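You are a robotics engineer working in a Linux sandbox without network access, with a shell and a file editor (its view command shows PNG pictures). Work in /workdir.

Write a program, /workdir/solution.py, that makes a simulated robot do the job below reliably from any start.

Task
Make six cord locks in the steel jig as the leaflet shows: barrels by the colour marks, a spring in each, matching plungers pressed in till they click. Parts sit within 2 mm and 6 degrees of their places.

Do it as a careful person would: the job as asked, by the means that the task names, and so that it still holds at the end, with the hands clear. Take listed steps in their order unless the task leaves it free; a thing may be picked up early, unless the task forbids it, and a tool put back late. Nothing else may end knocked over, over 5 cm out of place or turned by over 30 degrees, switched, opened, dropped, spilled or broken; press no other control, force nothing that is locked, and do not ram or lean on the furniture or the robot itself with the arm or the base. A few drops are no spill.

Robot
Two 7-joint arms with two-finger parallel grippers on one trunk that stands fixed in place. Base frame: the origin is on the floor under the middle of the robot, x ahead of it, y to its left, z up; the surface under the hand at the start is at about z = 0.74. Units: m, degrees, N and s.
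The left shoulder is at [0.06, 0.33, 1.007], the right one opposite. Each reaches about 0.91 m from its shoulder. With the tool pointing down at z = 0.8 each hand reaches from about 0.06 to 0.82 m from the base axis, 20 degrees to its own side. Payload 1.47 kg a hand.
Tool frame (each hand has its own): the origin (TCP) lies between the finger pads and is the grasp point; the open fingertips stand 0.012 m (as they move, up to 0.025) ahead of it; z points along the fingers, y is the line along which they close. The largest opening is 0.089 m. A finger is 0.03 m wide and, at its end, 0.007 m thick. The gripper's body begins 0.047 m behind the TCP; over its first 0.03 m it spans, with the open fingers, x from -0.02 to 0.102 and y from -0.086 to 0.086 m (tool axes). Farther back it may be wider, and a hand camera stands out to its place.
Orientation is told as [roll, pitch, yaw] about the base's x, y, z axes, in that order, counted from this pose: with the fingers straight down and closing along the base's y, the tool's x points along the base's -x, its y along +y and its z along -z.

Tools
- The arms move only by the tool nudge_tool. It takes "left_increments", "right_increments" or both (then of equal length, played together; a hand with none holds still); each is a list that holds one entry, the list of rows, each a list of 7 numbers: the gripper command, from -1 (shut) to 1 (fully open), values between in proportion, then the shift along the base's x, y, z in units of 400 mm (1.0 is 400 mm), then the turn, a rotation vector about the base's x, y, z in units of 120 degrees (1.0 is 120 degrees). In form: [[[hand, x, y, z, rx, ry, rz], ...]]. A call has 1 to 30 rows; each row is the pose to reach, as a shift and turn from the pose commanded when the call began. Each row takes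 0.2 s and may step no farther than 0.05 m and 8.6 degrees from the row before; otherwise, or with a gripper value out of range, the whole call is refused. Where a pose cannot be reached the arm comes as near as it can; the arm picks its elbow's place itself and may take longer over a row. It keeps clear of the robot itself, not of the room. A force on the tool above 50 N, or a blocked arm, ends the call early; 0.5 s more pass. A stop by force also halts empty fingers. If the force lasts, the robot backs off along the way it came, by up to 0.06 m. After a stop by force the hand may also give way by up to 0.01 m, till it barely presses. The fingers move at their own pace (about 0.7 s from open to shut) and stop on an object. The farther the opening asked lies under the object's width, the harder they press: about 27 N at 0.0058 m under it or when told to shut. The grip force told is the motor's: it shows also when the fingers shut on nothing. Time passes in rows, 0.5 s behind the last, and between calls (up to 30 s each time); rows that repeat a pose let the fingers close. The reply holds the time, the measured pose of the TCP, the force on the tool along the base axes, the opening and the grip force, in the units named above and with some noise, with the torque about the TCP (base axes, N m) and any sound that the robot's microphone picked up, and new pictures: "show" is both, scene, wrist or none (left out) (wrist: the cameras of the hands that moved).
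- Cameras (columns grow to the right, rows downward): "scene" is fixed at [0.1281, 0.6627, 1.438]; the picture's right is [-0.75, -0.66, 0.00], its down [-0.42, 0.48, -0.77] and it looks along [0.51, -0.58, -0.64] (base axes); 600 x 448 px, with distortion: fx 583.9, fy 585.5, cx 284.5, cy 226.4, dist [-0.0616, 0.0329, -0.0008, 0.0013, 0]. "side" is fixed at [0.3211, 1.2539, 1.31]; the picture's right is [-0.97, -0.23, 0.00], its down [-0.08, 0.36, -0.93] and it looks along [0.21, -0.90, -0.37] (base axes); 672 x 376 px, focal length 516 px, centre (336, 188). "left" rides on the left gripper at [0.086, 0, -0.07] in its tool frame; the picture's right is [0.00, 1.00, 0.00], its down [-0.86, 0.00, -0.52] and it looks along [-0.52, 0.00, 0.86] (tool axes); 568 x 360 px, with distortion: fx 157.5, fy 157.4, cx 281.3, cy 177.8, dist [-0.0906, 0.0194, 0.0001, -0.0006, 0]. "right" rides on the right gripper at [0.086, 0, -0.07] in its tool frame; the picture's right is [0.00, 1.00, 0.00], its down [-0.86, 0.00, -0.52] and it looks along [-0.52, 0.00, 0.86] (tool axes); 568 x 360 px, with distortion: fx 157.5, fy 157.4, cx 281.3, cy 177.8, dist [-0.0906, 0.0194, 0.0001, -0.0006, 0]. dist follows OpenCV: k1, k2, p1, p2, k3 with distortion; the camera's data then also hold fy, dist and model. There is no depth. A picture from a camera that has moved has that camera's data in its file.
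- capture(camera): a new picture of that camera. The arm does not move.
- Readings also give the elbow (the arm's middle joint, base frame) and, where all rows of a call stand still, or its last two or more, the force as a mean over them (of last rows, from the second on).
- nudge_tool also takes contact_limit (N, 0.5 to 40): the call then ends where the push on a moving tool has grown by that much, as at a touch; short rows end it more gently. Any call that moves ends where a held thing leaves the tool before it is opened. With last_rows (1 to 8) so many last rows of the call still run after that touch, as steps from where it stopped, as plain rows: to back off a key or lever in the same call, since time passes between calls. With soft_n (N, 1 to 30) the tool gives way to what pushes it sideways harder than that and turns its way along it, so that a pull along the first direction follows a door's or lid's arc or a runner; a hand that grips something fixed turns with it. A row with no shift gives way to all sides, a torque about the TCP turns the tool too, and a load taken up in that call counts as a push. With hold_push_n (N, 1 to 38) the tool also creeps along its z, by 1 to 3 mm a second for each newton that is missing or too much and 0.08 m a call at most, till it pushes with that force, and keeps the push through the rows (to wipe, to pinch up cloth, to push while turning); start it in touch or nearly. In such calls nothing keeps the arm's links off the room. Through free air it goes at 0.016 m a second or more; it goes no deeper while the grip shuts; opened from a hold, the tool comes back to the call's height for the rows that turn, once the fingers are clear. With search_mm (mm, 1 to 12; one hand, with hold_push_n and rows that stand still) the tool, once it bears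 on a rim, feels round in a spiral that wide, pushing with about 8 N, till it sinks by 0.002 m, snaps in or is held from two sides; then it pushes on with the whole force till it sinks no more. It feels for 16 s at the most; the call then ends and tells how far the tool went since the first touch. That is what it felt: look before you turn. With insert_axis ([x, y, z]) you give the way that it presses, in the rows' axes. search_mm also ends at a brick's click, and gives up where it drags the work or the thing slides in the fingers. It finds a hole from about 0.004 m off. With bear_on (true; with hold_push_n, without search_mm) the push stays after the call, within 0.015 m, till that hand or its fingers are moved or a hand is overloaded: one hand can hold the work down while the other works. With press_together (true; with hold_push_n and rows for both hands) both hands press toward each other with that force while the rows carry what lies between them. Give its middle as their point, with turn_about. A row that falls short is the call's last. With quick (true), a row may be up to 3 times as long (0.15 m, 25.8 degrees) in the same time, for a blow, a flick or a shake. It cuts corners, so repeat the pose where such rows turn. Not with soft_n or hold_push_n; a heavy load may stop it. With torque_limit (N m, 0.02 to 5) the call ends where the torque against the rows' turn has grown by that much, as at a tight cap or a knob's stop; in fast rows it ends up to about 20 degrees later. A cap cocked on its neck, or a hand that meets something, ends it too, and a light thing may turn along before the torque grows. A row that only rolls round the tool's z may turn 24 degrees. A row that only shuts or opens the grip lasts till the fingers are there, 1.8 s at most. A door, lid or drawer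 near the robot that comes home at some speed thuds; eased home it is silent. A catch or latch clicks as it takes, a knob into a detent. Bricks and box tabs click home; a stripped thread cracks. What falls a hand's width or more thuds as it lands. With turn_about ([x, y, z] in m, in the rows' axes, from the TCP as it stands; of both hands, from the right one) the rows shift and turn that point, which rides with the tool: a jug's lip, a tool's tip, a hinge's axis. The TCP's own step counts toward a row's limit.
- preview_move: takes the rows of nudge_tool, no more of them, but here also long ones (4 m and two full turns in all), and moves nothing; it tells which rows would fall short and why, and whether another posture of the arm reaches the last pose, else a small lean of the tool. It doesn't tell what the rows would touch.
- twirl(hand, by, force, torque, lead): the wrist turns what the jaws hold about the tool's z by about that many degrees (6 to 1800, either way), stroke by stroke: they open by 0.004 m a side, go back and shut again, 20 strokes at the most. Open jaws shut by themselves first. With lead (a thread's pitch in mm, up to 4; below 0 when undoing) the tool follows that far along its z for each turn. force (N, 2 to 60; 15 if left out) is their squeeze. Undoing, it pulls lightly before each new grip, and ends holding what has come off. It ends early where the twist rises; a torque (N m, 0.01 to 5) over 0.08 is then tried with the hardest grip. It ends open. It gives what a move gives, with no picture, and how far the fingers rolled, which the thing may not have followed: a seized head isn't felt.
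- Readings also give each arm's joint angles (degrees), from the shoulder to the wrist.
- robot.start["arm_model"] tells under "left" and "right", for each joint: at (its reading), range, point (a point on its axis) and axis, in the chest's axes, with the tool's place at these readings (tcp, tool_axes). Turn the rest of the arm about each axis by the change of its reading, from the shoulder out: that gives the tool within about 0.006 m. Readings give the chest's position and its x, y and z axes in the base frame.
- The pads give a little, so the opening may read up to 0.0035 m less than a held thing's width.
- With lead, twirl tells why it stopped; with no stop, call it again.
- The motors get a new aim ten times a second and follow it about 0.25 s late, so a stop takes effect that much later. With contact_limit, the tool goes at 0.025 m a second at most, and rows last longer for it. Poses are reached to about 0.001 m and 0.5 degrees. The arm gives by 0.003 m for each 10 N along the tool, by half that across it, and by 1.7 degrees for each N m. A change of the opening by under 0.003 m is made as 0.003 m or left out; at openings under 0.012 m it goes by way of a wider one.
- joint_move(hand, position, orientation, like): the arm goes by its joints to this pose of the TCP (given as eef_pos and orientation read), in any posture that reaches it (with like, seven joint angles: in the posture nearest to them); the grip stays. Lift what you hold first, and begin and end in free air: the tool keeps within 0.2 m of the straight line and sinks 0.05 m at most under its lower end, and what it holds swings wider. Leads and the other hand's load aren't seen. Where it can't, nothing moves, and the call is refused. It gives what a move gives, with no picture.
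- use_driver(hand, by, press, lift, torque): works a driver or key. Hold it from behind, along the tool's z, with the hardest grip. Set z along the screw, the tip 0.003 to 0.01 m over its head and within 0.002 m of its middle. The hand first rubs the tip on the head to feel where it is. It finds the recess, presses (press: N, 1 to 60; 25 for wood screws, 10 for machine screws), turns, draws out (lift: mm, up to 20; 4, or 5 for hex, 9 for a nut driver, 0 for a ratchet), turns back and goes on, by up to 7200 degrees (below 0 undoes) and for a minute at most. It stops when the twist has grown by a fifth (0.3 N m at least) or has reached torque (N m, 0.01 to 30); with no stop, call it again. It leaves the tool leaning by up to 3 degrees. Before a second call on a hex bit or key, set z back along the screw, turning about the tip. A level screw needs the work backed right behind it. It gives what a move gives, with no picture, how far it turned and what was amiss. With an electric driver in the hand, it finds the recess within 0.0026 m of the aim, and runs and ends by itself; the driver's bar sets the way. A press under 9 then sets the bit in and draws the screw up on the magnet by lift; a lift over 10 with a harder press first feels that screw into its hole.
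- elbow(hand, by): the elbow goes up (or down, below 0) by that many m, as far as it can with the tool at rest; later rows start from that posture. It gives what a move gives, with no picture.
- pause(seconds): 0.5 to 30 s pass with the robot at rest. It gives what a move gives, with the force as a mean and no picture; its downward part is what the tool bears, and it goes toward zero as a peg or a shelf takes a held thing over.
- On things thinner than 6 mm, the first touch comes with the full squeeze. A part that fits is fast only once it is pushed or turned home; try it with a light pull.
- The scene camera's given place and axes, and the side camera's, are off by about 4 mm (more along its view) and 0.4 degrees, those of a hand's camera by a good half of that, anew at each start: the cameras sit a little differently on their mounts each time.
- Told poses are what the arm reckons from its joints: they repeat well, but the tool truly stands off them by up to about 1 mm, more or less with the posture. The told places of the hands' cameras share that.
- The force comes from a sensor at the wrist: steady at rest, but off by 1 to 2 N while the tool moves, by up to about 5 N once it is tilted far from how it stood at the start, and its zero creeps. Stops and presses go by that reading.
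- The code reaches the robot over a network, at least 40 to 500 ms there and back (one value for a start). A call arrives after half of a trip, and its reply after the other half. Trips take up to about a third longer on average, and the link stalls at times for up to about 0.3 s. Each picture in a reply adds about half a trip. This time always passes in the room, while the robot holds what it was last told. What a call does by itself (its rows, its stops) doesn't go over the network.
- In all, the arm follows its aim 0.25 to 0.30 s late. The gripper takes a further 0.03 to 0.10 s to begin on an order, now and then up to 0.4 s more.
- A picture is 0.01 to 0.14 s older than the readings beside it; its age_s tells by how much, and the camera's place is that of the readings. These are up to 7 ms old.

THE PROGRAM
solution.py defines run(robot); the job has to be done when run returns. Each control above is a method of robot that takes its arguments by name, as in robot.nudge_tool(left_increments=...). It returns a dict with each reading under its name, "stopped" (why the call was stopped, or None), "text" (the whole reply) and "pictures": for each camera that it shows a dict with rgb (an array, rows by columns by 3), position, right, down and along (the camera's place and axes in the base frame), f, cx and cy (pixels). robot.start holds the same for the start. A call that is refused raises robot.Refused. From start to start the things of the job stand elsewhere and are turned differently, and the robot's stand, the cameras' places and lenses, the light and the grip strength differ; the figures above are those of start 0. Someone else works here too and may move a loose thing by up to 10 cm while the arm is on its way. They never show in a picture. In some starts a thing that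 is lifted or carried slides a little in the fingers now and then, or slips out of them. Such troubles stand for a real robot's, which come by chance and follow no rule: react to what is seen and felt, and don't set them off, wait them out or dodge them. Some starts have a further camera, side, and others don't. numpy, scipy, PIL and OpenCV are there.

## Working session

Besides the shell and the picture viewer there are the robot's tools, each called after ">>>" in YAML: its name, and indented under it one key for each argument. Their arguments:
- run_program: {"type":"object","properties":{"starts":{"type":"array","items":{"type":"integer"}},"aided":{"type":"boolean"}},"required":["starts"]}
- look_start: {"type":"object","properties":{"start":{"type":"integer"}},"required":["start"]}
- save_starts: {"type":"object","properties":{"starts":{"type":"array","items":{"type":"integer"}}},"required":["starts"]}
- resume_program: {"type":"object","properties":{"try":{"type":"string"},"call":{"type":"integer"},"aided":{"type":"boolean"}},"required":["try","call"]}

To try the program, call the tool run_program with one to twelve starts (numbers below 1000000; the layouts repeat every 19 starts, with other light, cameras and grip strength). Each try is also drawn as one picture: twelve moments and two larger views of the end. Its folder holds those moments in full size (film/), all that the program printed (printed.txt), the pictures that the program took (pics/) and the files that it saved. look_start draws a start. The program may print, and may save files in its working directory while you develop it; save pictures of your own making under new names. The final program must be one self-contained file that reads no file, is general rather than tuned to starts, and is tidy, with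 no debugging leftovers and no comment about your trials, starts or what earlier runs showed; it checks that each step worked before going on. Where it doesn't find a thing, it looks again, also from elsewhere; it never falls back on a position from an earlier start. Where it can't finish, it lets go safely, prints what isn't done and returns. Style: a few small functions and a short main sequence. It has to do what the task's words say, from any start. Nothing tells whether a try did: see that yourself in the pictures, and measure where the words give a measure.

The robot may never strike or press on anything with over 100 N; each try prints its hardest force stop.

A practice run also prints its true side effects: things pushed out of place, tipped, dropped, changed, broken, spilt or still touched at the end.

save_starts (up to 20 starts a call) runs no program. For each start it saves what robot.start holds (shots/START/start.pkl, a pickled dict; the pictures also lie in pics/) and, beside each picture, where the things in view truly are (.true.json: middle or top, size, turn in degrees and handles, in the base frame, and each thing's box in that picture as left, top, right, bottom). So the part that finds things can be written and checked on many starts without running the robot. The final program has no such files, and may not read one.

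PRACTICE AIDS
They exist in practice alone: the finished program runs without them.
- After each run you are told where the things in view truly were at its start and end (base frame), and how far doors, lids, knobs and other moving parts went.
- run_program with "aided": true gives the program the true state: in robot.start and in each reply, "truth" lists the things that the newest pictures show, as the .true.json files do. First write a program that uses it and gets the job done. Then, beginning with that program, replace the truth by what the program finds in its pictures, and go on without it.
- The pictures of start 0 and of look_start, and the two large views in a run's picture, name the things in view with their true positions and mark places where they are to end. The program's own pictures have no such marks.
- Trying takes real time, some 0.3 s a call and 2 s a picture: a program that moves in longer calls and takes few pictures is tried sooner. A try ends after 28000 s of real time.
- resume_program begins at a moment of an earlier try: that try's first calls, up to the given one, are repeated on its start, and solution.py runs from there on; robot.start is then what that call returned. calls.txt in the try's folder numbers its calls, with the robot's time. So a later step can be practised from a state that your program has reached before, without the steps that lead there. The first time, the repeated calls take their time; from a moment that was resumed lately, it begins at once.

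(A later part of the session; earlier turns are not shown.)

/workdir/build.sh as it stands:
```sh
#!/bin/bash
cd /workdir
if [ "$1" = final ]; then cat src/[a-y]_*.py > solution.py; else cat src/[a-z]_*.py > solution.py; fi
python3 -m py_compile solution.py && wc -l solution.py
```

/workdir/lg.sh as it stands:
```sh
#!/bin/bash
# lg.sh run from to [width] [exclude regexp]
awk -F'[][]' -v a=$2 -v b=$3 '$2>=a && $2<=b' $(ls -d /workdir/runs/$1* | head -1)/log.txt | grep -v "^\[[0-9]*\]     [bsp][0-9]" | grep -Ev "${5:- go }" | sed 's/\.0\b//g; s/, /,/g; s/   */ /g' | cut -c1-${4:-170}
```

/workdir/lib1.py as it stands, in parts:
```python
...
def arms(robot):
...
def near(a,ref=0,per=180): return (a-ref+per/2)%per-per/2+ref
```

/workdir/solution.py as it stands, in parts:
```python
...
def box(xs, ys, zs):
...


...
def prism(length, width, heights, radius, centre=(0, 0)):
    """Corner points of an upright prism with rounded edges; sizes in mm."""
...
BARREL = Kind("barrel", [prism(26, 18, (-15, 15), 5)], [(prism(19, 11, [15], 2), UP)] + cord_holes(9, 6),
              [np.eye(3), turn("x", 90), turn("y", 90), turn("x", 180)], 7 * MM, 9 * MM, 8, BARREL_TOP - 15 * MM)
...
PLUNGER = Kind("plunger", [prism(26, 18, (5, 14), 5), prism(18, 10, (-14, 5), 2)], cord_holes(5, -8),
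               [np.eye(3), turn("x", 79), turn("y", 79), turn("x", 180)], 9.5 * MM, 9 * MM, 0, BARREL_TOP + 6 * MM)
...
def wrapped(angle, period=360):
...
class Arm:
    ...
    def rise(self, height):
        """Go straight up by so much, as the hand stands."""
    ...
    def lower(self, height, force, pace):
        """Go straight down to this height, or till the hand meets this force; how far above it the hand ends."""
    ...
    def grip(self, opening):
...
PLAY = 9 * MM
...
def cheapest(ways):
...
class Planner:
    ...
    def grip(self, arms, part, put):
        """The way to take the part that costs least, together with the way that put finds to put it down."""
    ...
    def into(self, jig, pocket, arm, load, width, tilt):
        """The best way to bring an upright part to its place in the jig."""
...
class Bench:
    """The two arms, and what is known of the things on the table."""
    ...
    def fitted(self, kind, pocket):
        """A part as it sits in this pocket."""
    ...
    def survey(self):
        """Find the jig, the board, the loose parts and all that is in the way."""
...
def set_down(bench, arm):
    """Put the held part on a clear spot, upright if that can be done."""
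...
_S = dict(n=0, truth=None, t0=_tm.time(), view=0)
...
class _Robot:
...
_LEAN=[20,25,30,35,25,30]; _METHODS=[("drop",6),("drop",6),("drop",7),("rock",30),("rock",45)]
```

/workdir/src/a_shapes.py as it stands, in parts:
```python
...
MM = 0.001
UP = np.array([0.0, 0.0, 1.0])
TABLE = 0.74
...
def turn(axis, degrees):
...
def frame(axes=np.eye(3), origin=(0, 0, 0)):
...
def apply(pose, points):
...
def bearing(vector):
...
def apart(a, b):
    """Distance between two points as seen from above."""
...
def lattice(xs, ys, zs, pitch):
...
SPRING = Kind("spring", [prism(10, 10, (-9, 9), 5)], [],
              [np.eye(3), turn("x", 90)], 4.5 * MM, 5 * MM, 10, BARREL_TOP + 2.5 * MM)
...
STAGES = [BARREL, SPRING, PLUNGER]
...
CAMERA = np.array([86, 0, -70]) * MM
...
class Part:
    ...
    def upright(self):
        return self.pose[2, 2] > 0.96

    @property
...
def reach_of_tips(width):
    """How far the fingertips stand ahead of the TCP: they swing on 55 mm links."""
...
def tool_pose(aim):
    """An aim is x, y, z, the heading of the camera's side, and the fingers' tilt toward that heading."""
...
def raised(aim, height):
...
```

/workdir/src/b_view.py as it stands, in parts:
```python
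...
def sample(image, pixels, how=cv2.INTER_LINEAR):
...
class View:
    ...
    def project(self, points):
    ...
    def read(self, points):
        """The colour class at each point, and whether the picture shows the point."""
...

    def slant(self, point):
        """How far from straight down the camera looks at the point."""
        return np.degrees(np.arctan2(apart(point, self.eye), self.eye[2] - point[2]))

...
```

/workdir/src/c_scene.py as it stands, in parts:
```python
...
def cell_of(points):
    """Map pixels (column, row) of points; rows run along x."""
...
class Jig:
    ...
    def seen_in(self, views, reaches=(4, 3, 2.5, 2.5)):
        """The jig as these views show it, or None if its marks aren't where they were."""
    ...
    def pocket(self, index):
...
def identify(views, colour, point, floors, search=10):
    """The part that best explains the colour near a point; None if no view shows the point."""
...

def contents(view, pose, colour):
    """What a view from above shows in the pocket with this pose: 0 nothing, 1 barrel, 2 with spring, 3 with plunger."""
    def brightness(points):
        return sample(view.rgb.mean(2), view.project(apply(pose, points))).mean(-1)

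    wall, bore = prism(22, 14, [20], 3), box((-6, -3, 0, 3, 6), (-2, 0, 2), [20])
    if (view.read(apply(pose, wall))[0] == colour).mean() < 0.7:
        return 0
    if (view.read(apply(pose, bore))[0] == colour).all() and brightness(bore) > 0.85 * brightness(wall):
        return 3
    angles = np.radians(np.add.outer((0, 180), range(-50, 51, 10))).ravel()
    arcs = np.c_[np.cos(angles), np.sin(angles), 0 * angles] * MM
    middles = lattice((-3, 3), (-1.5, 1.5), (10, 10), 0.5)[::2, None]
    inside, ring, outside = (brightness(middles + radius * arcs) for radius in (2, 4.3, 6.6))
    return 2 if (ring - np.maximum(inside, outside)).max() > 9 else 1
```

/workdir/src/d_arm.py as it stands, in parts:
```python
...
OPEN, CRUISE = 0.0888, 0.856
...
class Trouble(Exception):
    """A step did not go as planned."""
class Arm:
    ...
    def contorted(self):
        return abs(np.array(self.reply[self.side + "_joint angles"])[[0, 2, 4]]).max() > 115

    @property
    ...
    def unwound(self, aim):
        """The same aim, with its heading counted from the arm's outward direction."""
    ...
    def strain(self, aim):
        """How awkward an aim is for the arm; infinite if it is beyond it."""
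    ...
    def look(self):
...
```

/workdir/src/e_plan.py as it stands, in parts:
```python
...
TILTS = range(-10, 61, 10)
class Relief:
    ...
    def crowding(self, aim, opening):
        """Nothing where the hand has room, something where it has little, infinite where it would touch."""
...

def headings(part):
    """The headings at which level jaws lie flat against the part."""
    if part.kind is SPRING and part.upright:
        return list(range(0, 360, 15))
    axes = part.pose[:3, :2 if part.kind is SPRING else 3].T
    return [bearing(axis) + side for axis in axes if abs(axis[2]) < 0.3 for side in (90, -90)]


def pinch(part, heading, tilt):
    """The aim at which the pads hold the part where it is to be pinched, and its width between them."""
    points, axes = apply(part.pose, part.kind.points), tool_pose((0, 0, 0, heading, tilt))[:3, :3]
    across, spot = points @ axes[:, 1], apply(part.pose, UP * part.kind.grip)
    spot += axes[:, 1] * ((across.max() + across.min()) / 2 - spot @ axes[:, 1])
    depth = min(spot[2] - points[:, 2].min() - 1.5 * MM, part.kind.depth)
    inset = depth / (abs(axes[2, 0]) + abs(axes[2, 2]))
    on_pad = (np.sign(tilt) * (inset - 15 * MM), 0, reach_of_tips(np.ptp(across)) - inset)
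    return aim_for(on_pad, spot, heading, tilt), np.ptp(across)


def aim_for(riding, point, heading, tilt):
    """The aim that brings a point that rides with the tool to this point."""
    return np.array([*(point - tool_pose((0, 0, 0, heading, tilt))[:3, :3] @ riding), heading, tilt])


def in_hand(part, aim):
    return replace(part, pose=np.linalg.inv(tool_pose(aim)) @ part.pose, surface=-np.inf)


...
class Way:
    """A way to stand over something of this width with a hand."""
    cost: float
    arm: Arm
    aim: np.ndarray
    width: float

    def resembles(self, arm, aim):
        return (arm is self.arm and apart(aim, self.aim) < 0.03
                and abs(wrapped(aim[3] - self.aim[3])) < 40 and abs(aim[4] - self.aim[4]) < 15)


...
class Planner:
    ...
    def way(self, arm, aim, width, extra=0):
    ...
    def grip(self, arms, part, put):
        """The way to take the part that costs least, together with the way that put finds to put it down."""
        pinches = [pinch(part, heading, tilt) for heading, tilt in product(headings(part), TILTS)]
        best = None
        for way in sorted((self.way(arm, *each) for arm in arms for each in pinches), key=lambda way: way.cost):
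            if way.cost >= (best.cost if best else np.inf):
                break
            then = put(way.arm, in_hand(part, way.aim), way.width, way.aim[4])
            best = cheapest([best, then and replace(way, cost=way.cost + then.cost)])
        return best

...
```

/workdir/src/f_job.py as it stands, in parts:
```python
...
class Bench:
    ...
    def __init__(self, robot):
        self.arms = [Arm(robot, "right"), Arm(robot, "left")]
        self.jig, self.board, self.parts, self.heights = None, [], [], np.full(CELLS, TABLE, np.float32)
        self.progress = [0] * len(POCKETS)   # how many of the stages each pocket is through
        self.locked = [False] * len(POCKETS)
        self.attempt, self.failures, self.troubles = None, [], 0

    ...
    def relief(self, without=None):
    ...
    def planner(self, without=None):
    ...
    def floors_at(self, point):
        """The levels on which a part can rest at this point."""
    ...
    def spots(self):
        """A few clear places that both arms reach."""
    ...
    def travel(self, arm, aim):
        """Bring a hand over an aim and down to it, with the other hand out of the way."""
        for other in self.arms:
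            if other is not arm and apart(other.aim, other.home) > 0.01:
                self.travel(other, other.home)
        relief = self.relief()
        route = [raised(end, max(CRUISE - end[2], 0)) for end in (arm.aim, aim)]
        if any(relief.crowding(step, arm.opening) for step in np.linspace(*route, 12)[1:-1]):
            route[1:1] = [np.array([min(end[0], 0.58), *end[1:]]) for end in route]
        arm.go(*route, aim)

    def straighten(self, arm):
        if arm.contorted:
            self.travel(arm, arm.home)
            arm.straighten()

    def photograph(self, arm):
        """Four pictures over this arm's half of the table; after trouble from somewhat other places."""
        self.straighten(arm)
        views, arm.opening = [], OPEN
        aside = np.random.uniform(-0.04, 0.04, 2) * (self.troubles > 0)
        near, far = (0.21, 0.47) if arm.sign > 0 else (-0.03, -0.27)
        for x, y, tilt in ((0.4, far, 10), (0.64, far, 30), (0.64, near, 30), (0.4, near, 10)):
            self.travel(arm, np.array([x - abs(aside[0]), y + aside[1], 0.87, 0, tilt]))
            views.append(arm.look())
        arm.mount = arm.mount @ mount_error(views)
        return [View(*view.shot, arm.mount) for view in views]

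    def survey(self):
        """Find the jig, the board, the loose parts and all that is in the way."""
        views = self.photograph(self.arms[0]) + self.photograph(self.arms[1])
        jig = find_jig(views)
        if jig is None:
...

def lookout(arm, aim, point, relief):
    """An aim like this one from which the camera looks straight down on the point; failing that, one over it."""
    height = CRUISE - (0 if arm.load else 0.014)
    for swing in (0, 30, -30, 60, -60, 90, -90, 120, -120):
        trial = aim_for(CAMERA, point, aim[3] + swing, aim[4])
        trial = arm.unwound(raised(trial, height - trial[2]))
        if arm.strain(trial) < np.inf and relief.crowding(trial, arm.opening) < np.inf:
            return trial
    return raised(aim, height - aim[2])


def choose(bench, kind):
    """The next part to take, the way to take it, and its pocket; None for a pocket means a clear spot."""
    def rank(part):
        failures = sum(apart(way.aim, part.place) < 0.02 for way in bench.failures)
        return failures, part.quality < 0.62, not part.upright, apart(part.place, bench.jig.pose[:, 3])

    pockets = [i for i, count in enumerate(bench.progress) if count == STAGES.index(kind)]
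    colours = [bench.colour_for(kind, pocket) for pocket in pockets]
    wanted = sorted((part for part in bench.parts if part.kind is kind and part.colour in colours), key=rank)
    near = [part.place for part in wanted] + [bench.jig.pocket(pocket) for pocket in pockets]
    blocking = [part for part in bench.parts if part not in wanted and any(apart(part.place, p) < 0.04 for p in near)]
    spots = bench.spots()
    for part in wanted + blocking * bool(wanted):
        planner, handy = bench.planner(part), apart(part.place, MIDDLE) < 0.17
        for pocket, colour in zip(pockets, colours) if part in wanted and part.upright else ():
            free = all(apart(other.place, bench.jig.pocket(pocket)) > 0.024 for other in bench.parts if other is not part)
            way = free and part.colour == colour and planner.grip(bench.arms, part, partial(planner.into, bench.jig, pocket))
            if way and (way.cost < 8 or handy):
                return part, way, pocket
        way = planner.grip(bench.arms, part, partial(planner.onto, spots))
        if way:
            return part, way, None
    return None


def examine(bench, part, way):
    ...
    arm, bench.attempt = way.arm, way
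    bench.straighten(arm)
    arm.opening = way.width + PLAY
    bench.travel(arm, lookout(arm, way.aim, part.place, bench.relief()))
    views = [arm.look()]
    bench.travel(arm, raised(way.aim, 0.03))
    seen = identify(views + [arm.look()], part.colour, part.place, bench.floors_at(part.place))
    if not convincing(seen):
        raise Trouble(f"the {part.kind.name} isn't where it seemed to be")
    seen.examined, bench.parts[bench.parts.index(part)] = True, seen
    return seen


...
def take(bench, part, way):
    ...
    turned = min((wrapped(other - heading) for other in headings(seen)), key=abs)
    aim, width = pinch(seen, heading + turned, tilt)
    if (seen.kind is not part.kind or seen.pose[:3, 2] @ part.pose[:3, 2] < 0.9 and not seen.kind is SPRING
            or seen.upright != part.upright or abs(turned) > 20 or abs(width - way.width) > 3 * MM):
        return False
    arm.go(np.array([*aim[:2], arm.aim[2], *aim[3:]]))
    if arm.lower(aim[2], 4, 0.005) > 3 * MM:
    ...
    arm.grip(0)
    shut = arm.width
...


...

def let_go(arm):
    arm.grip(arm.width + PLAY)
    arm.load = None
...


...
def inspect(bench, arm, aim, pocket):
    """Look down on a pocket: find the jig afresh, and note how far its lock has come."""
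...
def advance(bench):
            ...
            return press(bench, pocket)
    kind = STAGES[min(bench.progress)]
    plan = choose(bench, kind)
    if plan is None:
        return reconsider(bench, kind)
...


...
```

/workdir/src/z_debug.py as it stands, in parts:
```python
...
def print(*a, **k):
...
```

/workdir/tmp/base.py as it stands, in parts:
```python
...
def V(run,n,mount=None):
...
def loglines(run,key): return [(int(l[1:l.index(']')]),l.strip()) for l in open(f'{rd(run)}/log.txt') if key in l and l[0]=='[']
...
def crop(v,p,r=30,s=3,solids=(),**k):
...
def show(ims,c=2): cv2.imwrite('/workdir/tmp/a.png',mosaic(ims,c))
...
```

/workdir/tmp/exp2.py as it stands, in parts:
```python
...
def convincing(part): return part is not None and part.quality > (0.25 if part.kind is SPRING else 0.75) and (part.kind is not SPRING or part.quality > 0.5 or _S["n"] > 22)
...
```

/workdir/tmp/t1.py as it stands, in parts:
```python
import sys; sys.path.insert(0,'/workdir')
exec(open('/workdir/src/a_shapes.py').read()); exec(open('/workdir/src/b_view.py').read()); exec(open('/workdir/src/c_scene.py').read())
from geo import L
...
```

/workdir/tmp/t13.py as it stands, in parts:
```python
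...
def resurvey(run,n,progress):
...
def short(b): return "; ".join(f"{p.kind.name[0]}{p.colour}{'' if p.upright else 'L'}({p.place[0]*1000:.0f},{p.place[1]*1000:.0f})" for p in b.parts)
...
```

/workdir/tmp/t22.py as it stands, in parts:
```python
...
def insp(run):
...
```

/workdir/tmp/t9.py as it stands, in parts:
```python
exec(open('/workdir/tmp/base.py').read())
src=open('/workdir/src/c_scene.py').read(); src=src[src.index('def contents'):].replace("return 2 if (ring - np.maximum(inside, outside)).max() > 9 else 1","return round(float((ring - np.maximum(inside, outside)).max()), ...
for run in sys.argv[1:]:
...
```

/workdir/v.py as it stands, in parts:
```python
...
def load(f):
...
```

View /workdir/tmp/a.png

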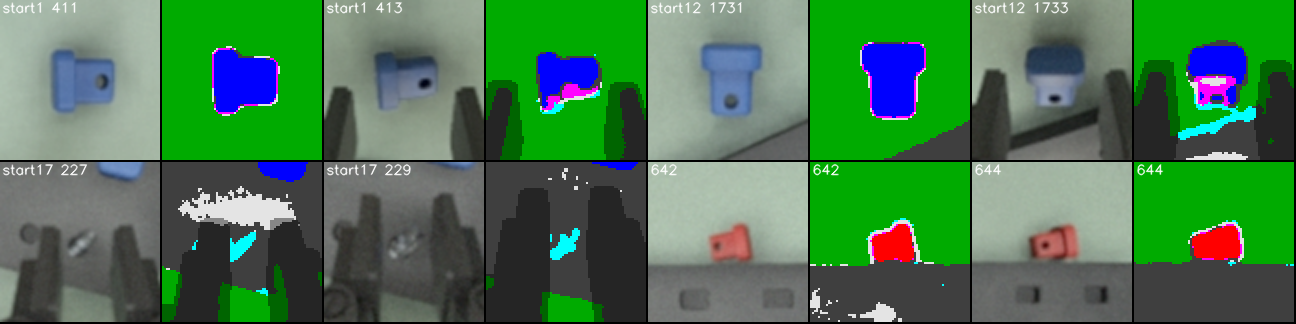

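```bash
cd /workdir && cat > tmp/t27.py <<'E'
__name__='x'
exec(open('/workdir/tmp/t13.py').read())
last={}; c=0
for f in sorted(glob.glob('runs/010*/log.txt')):
    last={}; k=0
    for l in open(f):
        m=re.search(r'(go|straighten) (\w) (\[.*?\] )?J (\[.*?\])',l)
        if m:
            J=np.array(eval(m.group(4))); a=[int(x) for x in eval(m.group(3))] if m.group(3) else 'home'; p=last.get(m.group(2))
            if p and J[1]<-55 and p[1][1]>=-55 and k<3: print(f[9:16],m.group(2),p[0],p[1],'->',a,J); k+=1
            last[m.group(2)]=(a,J)
b,vs=resurvey('010_start17',655,[3,3,3,3,3,2]); b.failures=[]
class A(Arm):
    def __init__(s,side): s.side,s.sign=side,1 if side=='left' else -1; s.shoulder=np.array([0.06,0.33*s.sign,1.007]); s.aim=s.home=np.array([0.38,0.47*s.sign,0.96,0,0]); s.load=None; s.opening=0.03
b.arms=[A('right'),A('left')]
p=b.parts[0]; print(short(b),p.pose,b.board[0][:4],b.spots()); pl=b.planner(p)
for h in headings(p):
    print(round(h),[round(float(pl.way(b.arms[0],*pinch(p,h,t)).cost),1) for t in TILTS],pinch(p,h,0)[1])
c=cell_of(p.place).astype(int); print(np.int32((pl.relief.tight[c[1]-14:c[1]+15:2,c[0]-16:c[0]+17:2]-TABLE)*1000+.5)[::-1,::-1])
E
python3 tmp/t27.py
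```

```text
start0/ r [380, -470, 960, 0, 0] [ 25 -32 -42 140 -23  67  -4] -> [612, -111, 842, 120, 60] [ 146  -81 -107   71  -14   80 -100]
start0/ r [394, -19, 870, 0, 10] [114   3 -68 135  -7  37  51] -> [380, -470, 960, 0, 0] [ 57 -61 -60 136 -49  87  20]
start0/ l [372, 238, 869, 0, 10] [ 75 -48 -59 158 -56  55  59] -> [688, 173, 857, -79, 20] [ 140  -70 -102   85  -56   65  -41]
start1/ r [572, -268, 842, 36, 0] [ 126  -42 -109  113  -47   61    3] -> [649, -213, 795, 35, 0] [ 147  -56 -120   91  -53   64    5]
start12 r [392, -7, 800, 45, -20] [ 173  -47 -118  106  -39   77   27] -> [380, -470, 960, 0, 0] [ 56 -61 -60 136 -49  87  19]
start17 r [380, -470, 960, 0, 0] [ 23 -31 -41 140 -22  66  -5] -> [571, -254, 842, 135, 50] [ 136  -73 -110   73  -22   97 -114]
start17 l [373, 174, 870, 0, 10] [ 81 -32 -54 154 -44  46  62] -> [386, -26, 842, -134, 60] [138 -94 -95 114 -38  65 -78]
start2/ l [380, 470, 960, 0, 0] [ 40 -42 -54 139 -34  73   6] -> [620, -11, 842, -89, 0] [ 176  -65 -114   70  -58   79  -32]
start4/ r [381, -41, 870, 0, 10] [ 98  -5 -54 140 -19  37  59] -> [380, -470, 960, 0, 0] [ 55 -58 -60 136 -47  85  18]
start4/ r [661, -286, 806, 0, 20] [ 128  -52 -116  110  -76   44   51] -> [687, -10, 856, 71, 20] [ 162  -72 -104   74  -62   63  -21]
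start4/ r [482, -17, 806, 45, 20] [ 143  -52 -106  126  -80   42   42] -> [380, -470, 960, 0, 0] [ 59 -64 -60 136 -51  90  21]
p2L(707,-229); s7L(574,-412); s7(592,-410) [[ 0.98 -0.03  0.17  0.71]
 [ 0.17  0.19 -0.97 -0.23]
 [ 0.    0.98  0.19  0.75]
 [ 0.    0.    0.    1.  ]] [[ 0.54 -0.3   0.74]
 [ 0.54 -0.1   0.74]
 [ 0.69 -0.1   0.74]
 [ 0.69 -0.3   0.74]] [array([0.42, 0.06, 0.  ]), array([ 0.4 , -0.02,  0.  ]), array([0.48, 0.1 , 0.  ])]
100 [inf, inf, inf, inf, inf, inf, inf, inf] 0.02600024063225359
-80 [inf, inf, inf, inf, inf, inf, inf, inf] 0.0260002406322537
10 [inf, inf, inf, inf, inf, inf, inf, inf] 0.030156464162210128
-170 [inf, inf, inf, inf, inf, inf, inf, inf] 0.030156464162210128
[[ 0  0  0  0  0  0  0  0  0  0  0  0  0  0  0  0  0]
 [ 0  0  0  0  0  0  0  0  0  0  0  0  0  0  0  0  0]
 [ 0  0  0  0  0  0  0  0  0  0  0  0  0  0  0  0  0]
 [ 0  0  0  0  0  0  0  0  0  0  0  0  0  0  0  0  0]
 [ 0  0  0  0  0  0  0  0  0  0  0  0  0  0  0  0  0]
 [ 0  0  0  0  0  0  0  0  0  0  0  0  0  0  0  0  0]
 [ 0  0  0  0  0  0  0  0  0  0  0  0  0  0  0  0  0]
 [ 0  0  0  0  0  0  0  0  0  0  0  0  0  0  0  0  0]
 [ 0  0  0  0  0  0  0  0  0  0  0  0  0  0  0  0  0]
 [ 0  0  0  0  0  0  0  0  0  0  0  0  0  0  0  0  0]
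 [14 14 14 14 14 14 14 14 14 14 14 14 14 14 14 14 14]
 [14 14 14 14 14 14 14 14 14 14 14 14 14 14 14 14 14]
 [14 14 14 14 14 14 14 14 14 14 14 14 14 14 14 14 14]
 [14 14 14 14 14 14 14 14 14 14 14 14 14 14 14 14 14]
 [14 14 14 14 14 14 14 14 14 14 14 14 14 14 14 14 14]]
```

```bash
cd /workdir && cat > tmp/ed.py <<'E'
def sub(f,a,b,n=1):
    f='/workdir/src/'+f; s=open(f).read(); assert s.count(a)>=1,(f,a); open(f,'w').write(s.replace(a,b) if n==0 else s.replace(a,b,n))
def between(f,a,b,new):
    f='/workdir/src/'+f; s=open(f).read(); i=s.index(a); j=s.index(b,i) if b else len(s); open(f,'w').write(s[:i]+new+s[j:])
E
python3 - <<'E'
exec(open('/workdir/tmp/ed.py').read())
sub('a_shapes.py','''        return self.pose[2, 2] > 0.96
''','''        return (abs(self.pose[2, 2]) if self.kind is SPRING else self.pose[2, 2]) > 0.96
''')
sub('d_arm.py','''        return abs(np.array(self.reply[self.side + "_joint angles"])[[0, 2, 4]]).max() > 115
''','''        return (abs(np.array(self.reply[self.side + "_joint angles"])[[0, 2, 4]]) > (75, 75, 115)).any()
''')
between('e_plan.py','def headings(','def aim_for(','''def headings(part):
    """The headings at which level jaws lie flat against the part."""
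    if part.kind is SPRING and part.upright:
        return list(range(0, 360, 15))
    return [bearing(axis) + side for axis in part.pose[:3, :3].T if abs(axis[2]) < 0.3 for side in (90, -90)]


def faced(part, heading):
    """A spring has no top: count as its top the upper end, or the one that points away from this heading."""
    if part.kind is SPRING and part.pose[:3, 2] @ (turn("z", heading)[:, 0] - 2 * UP) > 0:
        return replace(part, pose=part.pose @ frame(turn("x", 180)))
    return part


def pinch(part, heading, tilt, edgewise=False):
    """The aim at which the pads hold the part, if need be with their very edge, and its width between them."""
    points, axes = apply(part.pose, part.kind.points), tool_pose((0, 0, 0, heading, tilt))[:3, :3]
    across, spot = points @ axes[:, 1], apply(faced(part, heading).pose, UP * part.kind.grip)
    spot += axes[:, 1] * ((across.max() + across.min()) / 2 - spot @ axes[:, 1])
    depth, (sine, _, cosine) = min(spot[2] - points[:, 2].min() - 1.5 * MM, part.kind.depth), abs(axes[2])
    inset = 1.5 * MM if edgewise else depth / (sine + cosine)
    on_pad = (np.sign(tilt) * (inset - 15 * MM), 0, reach_of_tips(np.ptp(across)) - (depth - inset * sine) / cosine)
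    return aim_for(on_pad, spot, heading, tilt), np.ptp(across)


''')
sub('e_plan.py','pose=np.linalg.inv(tool_pose(aim)) @ part.pose, surface','pose=np.linalg.inv(tool_pose(aim)) @ faced(part, aim[3]).pose, surface')
sub('e_plan.py','''    width: float

    def resembles''','''    width: float
    edgewise: bool = False

    def resembles''')
sub('e_plan.py','''        pinches = [pinch(part, heading, tilt) for heading, tilt in product(headings(part), TILTS)]
        best = None
        for way in sorted((self.way(arm, *each) for arm in arms for each in pinches), key=lambda way: way.cost):
''','''        ways, best = [], None
        for heading, tilt, edgewise in product(headings(part), TILTS, (False, True)):
            aim, width = pinch(part, heading, tilt, edgewise)
            ways += [replace(self.way(arm, aim, width, 6 * edgewise), edgewise=edgewise) for arm in arms]
        for way in sorted(ways, key=lambda way: way.cost):
''')
between('f_job.py','def lookout(','def choose(','''def lookout(arm, aim, point, relief):
    """An aim like this one from which the camera looks down on the point past the fingers; or else one over it."""
    height = CRUISE - (0 if arm.load else 0.014)
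    for tilt, swing in product((min(aim[4], 10), 20, 30), (0, 30, -30, 60, -60, 90, -90, 120, -120)):
        trial = aim_for(CAMERA, point, aim[3] + swing, tilt)
        trial = arm.unwound(raised(trial, height - trial[2]))
        if arm.strain(trial) < np.inf and relief.crowding(trial, arm.opening) < np.inf:
            return trial
    return raised(aim, height - aim[2])


''')
sub('f_job.py','''            free = all(apart(other.place, bench.jig.pocket(pocket)) > 0.024 for other in bench.parts if other is not part)
''','''            free = all(apart(other.place, bench.jig.pocket(pocket)) > 0.024 or other is part or other.kind is SPRING
                       for other in bench.parts)
''')
sub('f_job.py','''    seen = identify(views + [arm.look()], part.colour, part.place, bench.floors_at(part.place))
    if not convincing(seen):
        raise Trouble(f"the {part.kind.name} isn't where it seemed to be")
    seen.examined, bench.parts[bench.parts.index(part)] = True, seen
    return seen
''','''    views.append(arm.look())
    for chosen in (views, views[1:], views[:1]):
        seen = identify(chosen, part.colour, part.place, bench.floors_at(part.place))
        if convincing(seen):
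            seen.examined, bench.parts[bench.parts.index(part)] = True, seen
            return seen
    raise Trouble(f"the {part.kind.name} isn't where it seemed to be")
''')
sub('f_job.py','''    aim, width = pinch(seen, heading + turned, tilt)
    if (seen.kind is not part.kind or seen.pose[:3, 2] @ part.pose[:3, 2] < 0.9 and not seen.kind is SPRING
            or seen.upright != part.upright or abs(turned) > 20 or abs(width - way.width) > 3 * MM):
        return False
''','''    aim, width = pinch(seen, heading + turned, tilt, way.edgewise)
    alike = seen.pose[:3, 2] @ part.pose[:3, 2]
    if seen.kind is not part.kind or (abs(alike) if part.kind is SPRING else alike) < 0.9 or abs(turned) > 20:
        return False
''')
sub('f_job.py','''    kind = STAGES[min(bench.progress)]
    plan = choose(bench, kind)
''','''    kind, bench.detours = STAGES[min(bench.progress)], bench.detours + 1
    if bench.detours % 7 == 0:
        raise Trouble(f"no {kind.name} gets any nearer to the jig")
    plan = choose(bench, kind)
''')
sub('f_job.py','''    let_go(arm)
    if inspect(''','''    bench.detours = 0
    let_go(arm)
    if inspect(''')
sub('f_job.py','self.attempt, self.failures, self.troubles = None, [], 0','self.attempt, self.failures, self.troubles, self.detours = None, [], 0, 0')
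sub('f_job.py','''                self.travel(other, other.home)
''','''                self.park(other)
''')
sub('f_job.py','''    def straighten(self, arm):
        if arm.contorted:
            self.travel(arm, arm.home)
            arm.straighten()
''','''    def park(self, arm):
        self.travel(arm, arm.home)
        arm.straighten()
''')
sub('f_job.py','''        self.straighten(arm)
        views''','''        if arm.contorted:
            self.park(arm)
        views''')
sub('f_job.py','''    bench.straighten(arm)
''','''    if arm.contorted:
        bench.park(arm)
''')
E
python3 tmp/t27.py | tail -19 | head -4
cat > tmp/t28.py <<'E'
exec(open('/workdir/tmp/base.py').read())
import collections
def collect(runs):
    D=[]
    for run in runs:
        for n,l in loglines(run,'inspect '):
            try: v=V(run,n)
            except Exception: continue
            if abs(v.m['tool'][2,0])>0.55 or not v.m['truth']: continue
            T=v.m['truth']; jt=[t for t in T if 'lock jig' in t['name']]
            if not jt: continue
            j=Jig(frame(turn('z',jt[0]['yaw']),np.array(jt[0]['centre'])+[0,0,0.01]),[2,4,3,4,3,2]).seen_in([v]); i=int(l.split()[2])
            if j is None: continue
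            p=j.pocket(i); near=lambda k:[t for t in T if k in t['name'] and apart(t['centre'],p)<0.006 and t['centre'][2]<0.795]
            if not near('barrel') or near('plunger') or (v.m['load'] and v.m['load'][0]=='plunger' and not near('spring')): continue
            s=near('spring'); st='empty' if not s else 'seated' if s[0]['centre'][2]<0.763 else 'wedged'
            D.append((run,n,st,j.colours[i],frame(j.pose[:3,:3],p)))
    return D
D=collect(['010_start0','010_start4','010_start17','010_start1','010_start2','014','016'])
pickle.dump(D,open('tmp/insp.pkl','wb')); print(collections.Counter(d[2] for d in D))
E
python3 tmp/t28.py
```

```text
100 [inf, inf, inf, inf, inf, inf, inf, inf] 0.02600024063225359
-80 [inf, inf, inf, inf, inf, inf, inf, inf] 0.0260002406322537
10 [inf, inf, inf, inf, inf, inf, inf, inf] 0.030156464162210128
-170 [inf, inf, inf, inf, inf, inf, inf, inf] 0.030156464162210128
Counter({'seated': 79, 'empty': 72, 'wedged': 25})
```

```bash
cd /workdir && cat > tmp/t29.py <<'E'
exec(open('/workdir/tmp/base.py').read())
D=pickle.load(open('tmp/insp.pkl','rb')); F={}
for run,n,st,col,pose in D:
    v=V(run,n)
    def br(points,im=v.rgb.mean(2)): return sample(im,v.project(apply(pose,points)))
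    angles = np.radians(np.add.outer((0, 180), range(-50, 51, 10))).ravel()
    arcs = np.c_[np.cos(angles), np.sin(angles), 0 * angles] * MM
    middles = lattice((-3, 3), (-1.5, 1.5), (10, 10), 0.5)[::2, None]
    inside, ring, outside = (br(middles + radius * arcs).mean(-1) for radius in (2, 4.3, 6.6))
    r=(ring - np.maximum(inside, outside)).max()
    g=br(lattice((-7,7),(-3,3),(13,13),0.5)[::2][None],v.rgb.min(2))[0]
    c=br(lattice((-1.5,1.5),(-1.5,1.5),(13,13),0.5)[::2][None],v.rgb.min(2))[0]
    F.setdefault(st,[]).append((r,np.percentile(g,97)-np.median(g),np.percentile(g,97),np.percentile(c,90),np.percentile(c,90)/np.percentile(g,97),col))
for st,f in F.items():
    f=np.array(f); print(st,len(f)); print(np.percentile(f[:,:5],[0,5,50,95,100],axis=0).T)
E
python3 tmp/t29.py; sed -i 's/pl.way(b.arms\[0\],\*pinch(p,h,t))/pl.way(b.arms[0],*pinch(p,h,t,True))/' tmp/t27.py;  python3 tmp/t27.py | tail -19 | head -4
```

```text
empty 72
[[ -8.51  -4.73  -2.57  -0.84  38.79]
 [  3.43   4.41   6.87  13.08  55.13]
 [ 33.32  37.35  58.79  68.18 111.91]
 [ 31.9   35.96  58.38  66.44  74.37]
 [  0.52   0.95   0.99   1.     1.01]]
seated 79
[[ -0.29  -0.06  45.76  64.9   70.79]
 [  2.01   3.27  56.4   80.82  89.6 ]
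 [ 62.22  76.01 105.9  130.57 139.9 ]
 [ 15.62  41.6   51.89  78.45  87.89]
 [  0.19   0.36   0.48   0.97   0.99]]
wedged 25
[[ -8.52   2.84  12.56  23.45  31.15]
 [ 40.21  43.58  62.    90.54 102.61]
 [114.81 122.02 139.67 163.68 172.35]
 [103.29 109.34 142.35 162.25 163.96]
 [  0.82   0.86   1.02   1.08   1.1 ]]
100 [inf, inf, inf, inf, inf, inf, inf, inf] 0.02600024063225359
-80 [inf, inf, inf, inf, inf, inf, inf, inf] 0.0260002406322537
10 [inf, inf, 2.5, 3.0, 3.5, 4.0, inf, inf] 0.030156464162210128
-170 [inf, inf, inf, inf, inf, inf, inf, inf] 0.030156464162210128
```

```bash
cd /workdir && cat >> tmp/t29.py <<'E'
ims=[]; cnt={k:0 for k in F}
for run,n,st,col,pose in D:
    f=F[st][cnt[st]]; cnt[st]+=1
    guess='empty' if f[1]<25 else 'wedged' if f[4]>0.76 else 'seated'
    if guess!=st or 15<f[1]<42 or (f[1]>25 and 0.66<f[4]<0.85): ims.append(crop(V(run,n),pose[:3,3],25,3,txt=f"{st[0]} {f[1]:.0f} {f[4]:.2f} {run[-2:]}@{n}"))
show(ims[:27],9)
E
python3 tmp/t29.py >/dev/null
```

```text
(no output)
```

View /workdir/tmp/a.png

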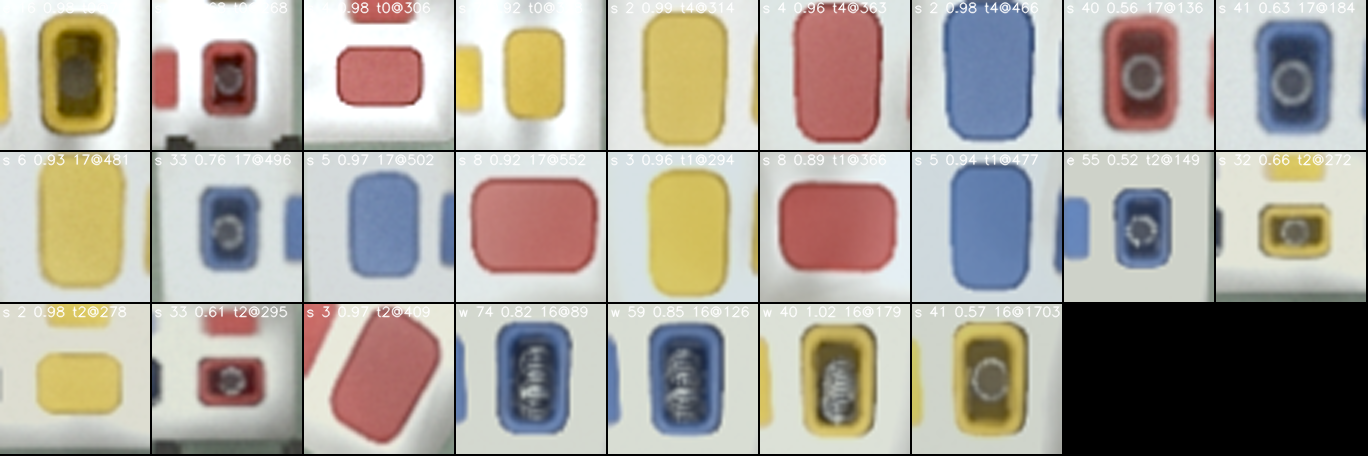

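```bash
cd /workdir && python3 - <<'E'
exec(open('/workdir/tmp/ed.py').read())
between('c_scene.py','def contents(',None,'''def contents(view, pose, colour):
    """What a view from above shows in the pocket with this pose: 0 nothing, 1 barrel, 2 with spring, 3 with plunger."""
    wall, bore = prism(22, 14, [20], 3), box((-6, -3, 0, 3, 6), (-2, 0, 2), [20])
    if (view.read(apply(pose, wall))[0] == colour).mean() < 0.7:
        return 0
    inner, outer = (view.colours(apply(pose, points)).mean() for points in (bore, wall))
    if (view.read(apply(pose, bore))[0] == colour).all() and inner > 0.85 * outer:
        return 3
    return 2 if glint(view, pose) > 23 else 1


def glint(view, pose):
    """How much brighter than most of a barrel's bore the brightest wire in it is."""
    grey = view.colours(apply(pose, lattice((-7, 7), (-3, 3), (13, 13), 0.5))).min(-1)
    return np.percentile(grey, 97) - np.median(grey)


def shows_ring(view, pose):
    """Whether the spring in a barrel shows as a ring, as it does when it stands in its seat."""
    angles = np.radians(range(0, 360, 15))
    circle = np.c_[np.cos(angles), np.sin(angles), 0 * angles] * MM
    middles = lattice((-2.5, 2.5), (-2, 2), (10, 10), 0.5)[::2, None]
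    inside, ring, outside = (view.colours(apply(pose, middles + radius * circle)).min(-1) for radius in (2, 4.3, 6.6))
    return (ring.mean(-1) - np.maximum(inside.mean(-1), outside.mean(-1))).max() / glint(view, pose)
''')
sub('b_view.py','''    def slant(self''','''    def colours(self, points):
        return sample(self.rgb, self.project(points))

    def slant(self''')
E
cat > tmp/t30.py <<'E'
exec(open('/workdir/tmp/base.py').read())
D=pickle.load(open('tmp/insp.pkl','rb')); F={}
for run,n,st,col,pose in D:
    v=V(run,n); c=contents(v,pose,col); F.setdefault((st,c),[]).append(shows_ring(v,pose) if c==2 else 0)
for k,f in F.items(): print(k,len(f),np.percentile(f,[0,5,50,95,100]))
E
python3 tmp/t30.py
cat > tmp/exp3.py <<'E'

_init = Bench.__init__
def _i(self, robot): _init(self, robot); self.progress = [1] * 6
Bench.__init__ = _i
def state(bench, arm, pocket):
    T = [t for t in _S["truth"] if "spring" in t["name"] and apart(t["centre"], bench.jig.pocket(pocket)) < 0.008]
    return (T[0]["centre"][2], T[0]["tilt"]) if T else (0, 0)
_insert = insert
def insert(bench, arm, pocket):
    kind, tilt, yaw = arm.load.kind, arm.aim[4], bearing(bench.jig.pose[:, 0])
    if kind is PLUNGER:
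        way = bench.planner().into(bench.jig, pocket, arm, arm.load, arm.width, tilt)
        inspect(bench, arm, way.aim, pocket); out = [pocket, state(bench, arm, pocket)]
        for force in (6, 12, 17):
            if out[-1][1] < 5: break
            aim = aim_for(arm.load.place, np.append(bench.jig.pocket(pocket)[:2], kind.seat), way.aim[3], tilt)
            bench.travel(arm, raised(aim, 0.02))
            short = arm.lower(aim[2] - 0.003, force, 0.002) - 0.003
            arm.rise(0.04); inspect(bench, arm, way.aim, pocket); out += [f"{force}N short {short / MM:.1f}", state(bench, arm, pocket)]
        print(str(out).replace("'", "").replace("0.7", ""))
        if out[-1][1] < 5: return _insert(bench, arm, pocket)
        set_down(bench, arm); bench.parts.pop(); bench.progress[pocket] = 3; bench.locked[pocket] = True; bench.detours = 0
        return
    heading = yaw + 180 * (abs(wrapped(yaw)) > 90)
    lean = _LEAN[pocket]
    aim = arm.unwound(aim_for(arm.load.place, np.append(bench.jig.pocket(pocket)[:2], kind.seat + 0.004), heading, tilt + lean))
    inspect(bench, arm, aim, pocket)
    aim = arm.unwound(aim_for(arm.load.place, np.append(bench.jig.pocket(pocket)[:2], kind.seat + 0.004), heading, tilt + lean))
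    bench.travel(arm, raised(aim, 0.02))
    short = arm.lower(aim[2] - 0.004, 2, 0.002)
    let_go(arm); bench.progress[pocket] = 2; bench.detours = 0
E
./build.sh; cat tmp/exp3.py >> solution.py; echo '_LEAN=[28,25,30,35,25,30]' >> solution.py
```

```text
('empty', 1) 71 [0. 0. 0. 0. 0.]
('seated', 2) 65 [0.4  0.53 0.79 0.98 1.07]
('wedged', 2) 25 [-0.32 -0.06  0.08  0.25  0.42]
('seated', 1) 1 [0. 0. 0. 0. 0.]
('seated', 3) 13 [0. 0. 0. 0. 0.]
('empty', 2) 1 [0.71 0.71 0.71 0.71 0.71]
1220 solution.py
```

>>> resume_program:
  try: "010_start2"
  call: 117
  aided: true

```text
start 2: the program ran to its end; ended at 807 s after 350 calls; force stops 0; side effects: none; picture: runs/017_start2/film.png
truly, at the start (base frame, m): steel lock jig middle [0.606, 0.165, 0.75], turned 151.0 degrees; red flat barrel middle [0.623, 0.347, 0.755], turned -141.0 degrees; blue flat barrel middle [0.567, 0.376, 0.755], turned -91.0 degrees; large lock spring middle [0.473, 0.008, 0.749], turned -175.0 degrees; yellow flat barrel middle [0.503, 0.399, 0.755], turned 119.0 degrees; large lock spring middle [0.463, -0.127, 0.749], turned 93.0 degrees; blue flat barrel middle [0.683, 0.305, 0.755], turned -24.0 degrees; large lock spring middle [0.37, -0.079, 0.749], turned -72.0 degrees; yellow flat barrel middle [0.708, 0.465, 0.755], turned 129.0 degrees; large lock spring middle [0.401, -0.14, 0.749], turned -7.0 degrees; red flat barrel middle [0.572, 0.318, 0.755], turned -97.0 degrees; large lock spring middle [0.385, -0.252, 0.749], turned 36.0 degrees; red flat plunger middle [0.668, -0.155, 0.761], turned -90.0 degrees; blue flat plunger middle [0.622, -0.097, 0.761], turned -90.0 degrees; yellow flat plunger middle [0.727, -0.311, 0.748], turned 180.0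 degrees; blue flat plunger middle [0.622, -0.213, 0.761], turned -90.0 degrees
truly, at the end (base frame, m): steel lock jig middle [0.606, 0.165, 0.75], turned 151.0 degrees; red flat barrel middle [0.507, 0.212, 0.765], turned 151.0 degrees; blue flat barrel middle [0.584, 0.17, 0.765], turned -29.0 degrees; large lock spring middle [0.698, 0.107, 0.769], turned -154.0 degrees; yellow flat barrel middle [0.622, 0.15, 0.765], turned 151.0 degrees; large lock spring middle [0.621, 0.15, 0.769], turned 98.0 degrees; blue flat barrel middle [0.661, 0.128, 0.765], turned -29.0 degrees; large lock spring middle [0.584, 0.171, 0.769], turned -48.0 degrees; yellow flat barrel middle [0.546, 0.192, 0.765], turned 151.0 degrees; large lock spring middle [0.546, 0.191, 0.761], turned -8.0 degrees; red flat barrel middle [0.699, 0.107, 0.765], turned -29.0 degrees; large lock spring middle [0.506, 0.213, 0.761], turned -74.0 degrees; red flat plunger middle [0.507, 0.212, 0.785], turned -28.0 degrees; blue flat plunger middle [0.661, 0.128, 0.785], turned -29.0 degrees; yellow flat plunger middle [0.546, 0.192, 0.785], turned -29.0 degrees; blue flat plunger middle [0.406, 0.013, 0.748], turned 126.0 degrees
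[122] [1, (61, 0)]
[160] [0, (69, 38), 6N short 4.8, (69, 42), 12N short 0.5, (69, 44), 17N short 0.5, (69, 45)]
[176] [5, (61, 0)]
[218] [3, (69, 42), 6N short 4.5, (69, 42), 12N short 5.3, (69, 44), 17N short 3.7, (69, 42)]
[233] Trouble: the hand fell short of its aim
[235] Trouble: the hand fell short of its aim
[237] Trouble: the hand fell short of its aim
[287] [2, (69, 37), 6N short 4.6, (69, 41), 12N short 3.8, (69, 42), 17N short 2.6, (69, 42)]
[331] [4, (61, 0)]
[344] progress [3, 3, 3, 3, 3, 3] [True, True, True, True, True, True]
[350] calls 350 real s 666 moves 558 pics 45
```

```bash
cd /workdir && ./lg.sh 017 224 242 150 XXX; cat > tmp/exp4.py <<'E'

def run(robot):
    robot = _Robot(robot)
    bench = Bench(robot); bench.progress = [2, 3, 2, 2, 3, 3]; bench.survey()
    def state(pocket):
        T = [t for t in _S["truth"] if "spring" in t["name"] and apart(t["centre"], bench.jig.pocket(pocket)) < 0.008]
        return T[0]["tilt"] if T else -1
    for pocket, wide, height in ((0, 0, 9), (2, 1, 9), (3, 0, 6)):
        part = bench.fitted(BARREL, pocket); planner = bench.planner()
        way = cheapest(planner.way(arm, *pinch(part, h, 0)) for arm in bench.arms for h in headings(part) if (pinch(part, h, 0)[1] > 0.02) == wide)
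        if way is None: print("no way", pocket); continue
        arm = way.arm; arm.opening = way.width + PLAY
        inspect(bench, arm, way.aim, pocket); out = [state(pocket)]
        for k in range(6):
            if out[-1] < 5: break
            aim = pinch(bench.fitted(BARREL, pocket), way.aim[3], 0)[0]
            bench.travel(arm, raised(aim, 0.03))
            for _ in range(5):
                arm.lower(aim[2], 4, 0.005); arm.grip(0); arm.rise(height * MM); arm.grip(way.width + PLAY)
            arm.rise(0.03)
            inspect(bench, arm, way.aim, pocket); out.append(state(pocket))
        print(pocket, wide, height, out)
E
./build.sh; cat tmp/exp4.py >> solution.py; tail -1 runs/017_start2/calls.txt
```

```text
[224] go r [725.3,-237,842.1,-89,10] J [13,50,-4,64,-7,68,102]
[226] go r [726.5,-291.9,798.5,-89,50] J [28,68,-20,52,-29,79,116]
[227] seen plunger3@[728.3,-312.1,747.7] up=[0.01,0.98,0.19] yaw=179 q=0.89 TRUE yellplunger d=[-1.3,1.1,0.3] yaw=180 tilt=79
[228] go r [728.4,-294.4,798.5,-91,50] J [26,70,-20,47,-28,82,116]
[229] lower f=4 short=0.2 [728.4,-294.4,768.7,-91,50] F [-0.5,0.3,0.1] w 34.8
[233] Trouble: the hand fell short of its aim
[235] Trouble: the hand fell short of its aim
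[237] Trouble: the hand fell short of its aim
[240] go r [452.5,7.5,807.7,-45,-29] J [15,28,18,111,26,52,58]
[241] lower f=3 short=15.8 [452.5,7.5,790.6,-45,-29] F [-0.1,0.2,-0.3] stop w 25.2
1220 solution.py
467 807.0 s nudge_tool
```

>>> resume_program:
  try: "017_start2"
  call: 467
  aided: true

```text
start 2: the program ran to its end; ended at 1198 s after 312 calls; force stops 0; side effects: none; picture: runs/018_start2/film.png
truly, at the start (base frame, m): steel lock jig middle [0.606, 0.165, 0.75], turned 151.0 degrees; red flat barrel middle [0.623, 0.347, 0.755], turned -141.0 degrees; blue flat barrel middle [0.567, 0.376, 0.755], turned -91.0 degrees; large lock spring middle [0.473, 0.008, 0.749], turned -175.0 degrees; yellow flat barrel middle [0.503, 0.399, 0.755], turned 119.0 degrees; large lock spring middle [0.463, -0.127, 0.749], turned 93.0 degrees; blue flat barrel middle [0.683, 0.305, 0.755], turned -24.0 degrees; large lock spring middle [0.37, -0.079, 0.749], turned -72.0 degrees; yellow flat barrel middle [0.708, 0.465, 0.755], turned 129.0 degrees; large lock spring middle [0.401, -0.14, 0.749], turned -7.0 degrees; red flat barrel middle [0.572, 0.318, 0.755], turned -97.0 degrees; large lock spring middle [0.385, -0.252, 0.749], turned 36.0 degrees; red flat plunger middle [0.668, -0.155, 0.761], turned -90.0 degrees; blue flat plunger middle [0.622, -0.097, 0.761], turned -90.0 degrees; yellow flat plunger middle [0.727, -0.311, 0.748], turned 180.0 degrees; blue flat plunger middle [0.622, -0.213, 0.761], turned -90.0 degrees
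truly, at the end (base frame, m): steel lock jig middle [0.606, 0.165, 0.75], turned 151.0 degrees; red flat barrel middle [0.507, 0.212, 0.765], turned 151.0 degrees; blue flat barrel middle [0.584, 0.171, 0.765], turned -29.0 degrees; large lock spring middle [0.699, 0.107, 0.769], turned -156.0 degrees; yellow flat barrel middle [0.622, 0.149, 0.765], turned 151.0 degrees; large lock spring middle [0.621, 0.149, 0.769], turned 98.0 degrees; blue flat barrel middle [0.661, 0.128, 0.765], turned -29.0 degrees; large lock spring middle [0.583, 0.171, 0.769], turned -50.0 degrees; yellow flat barrel middle [0.546, 0.192, 0.765], turned 151.0 degrees; large lock spring middle [0.43, 0.065, 0.745], turned 140.0 degrees; red flat barrel middle [0.7, 0.107, 0.765], turned -28.0 degrees; large lock spring middle [0.505, 0.213, 0.769], turned -14.0 degrees; red flat plunger middle [0.467, 0.09, 0.752], turned -36.0 degrees; blue flat plunger middle [0.661, 0.128, 0.785], turned -28.0 degrees; yellow flat plunger middle [0.444, 0.029, 0.754], turned -135.0 degrees; blue flat plunger middle [0.375, -0.004, 0.748], turned -156.0 degrees
[166] 0 0 9 [45, 41, 38, 39, 53, 40, 40]
[166] no way 2
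[312] 3 0 6 [41, 41, 40, 41, 40, 40, 41]
```

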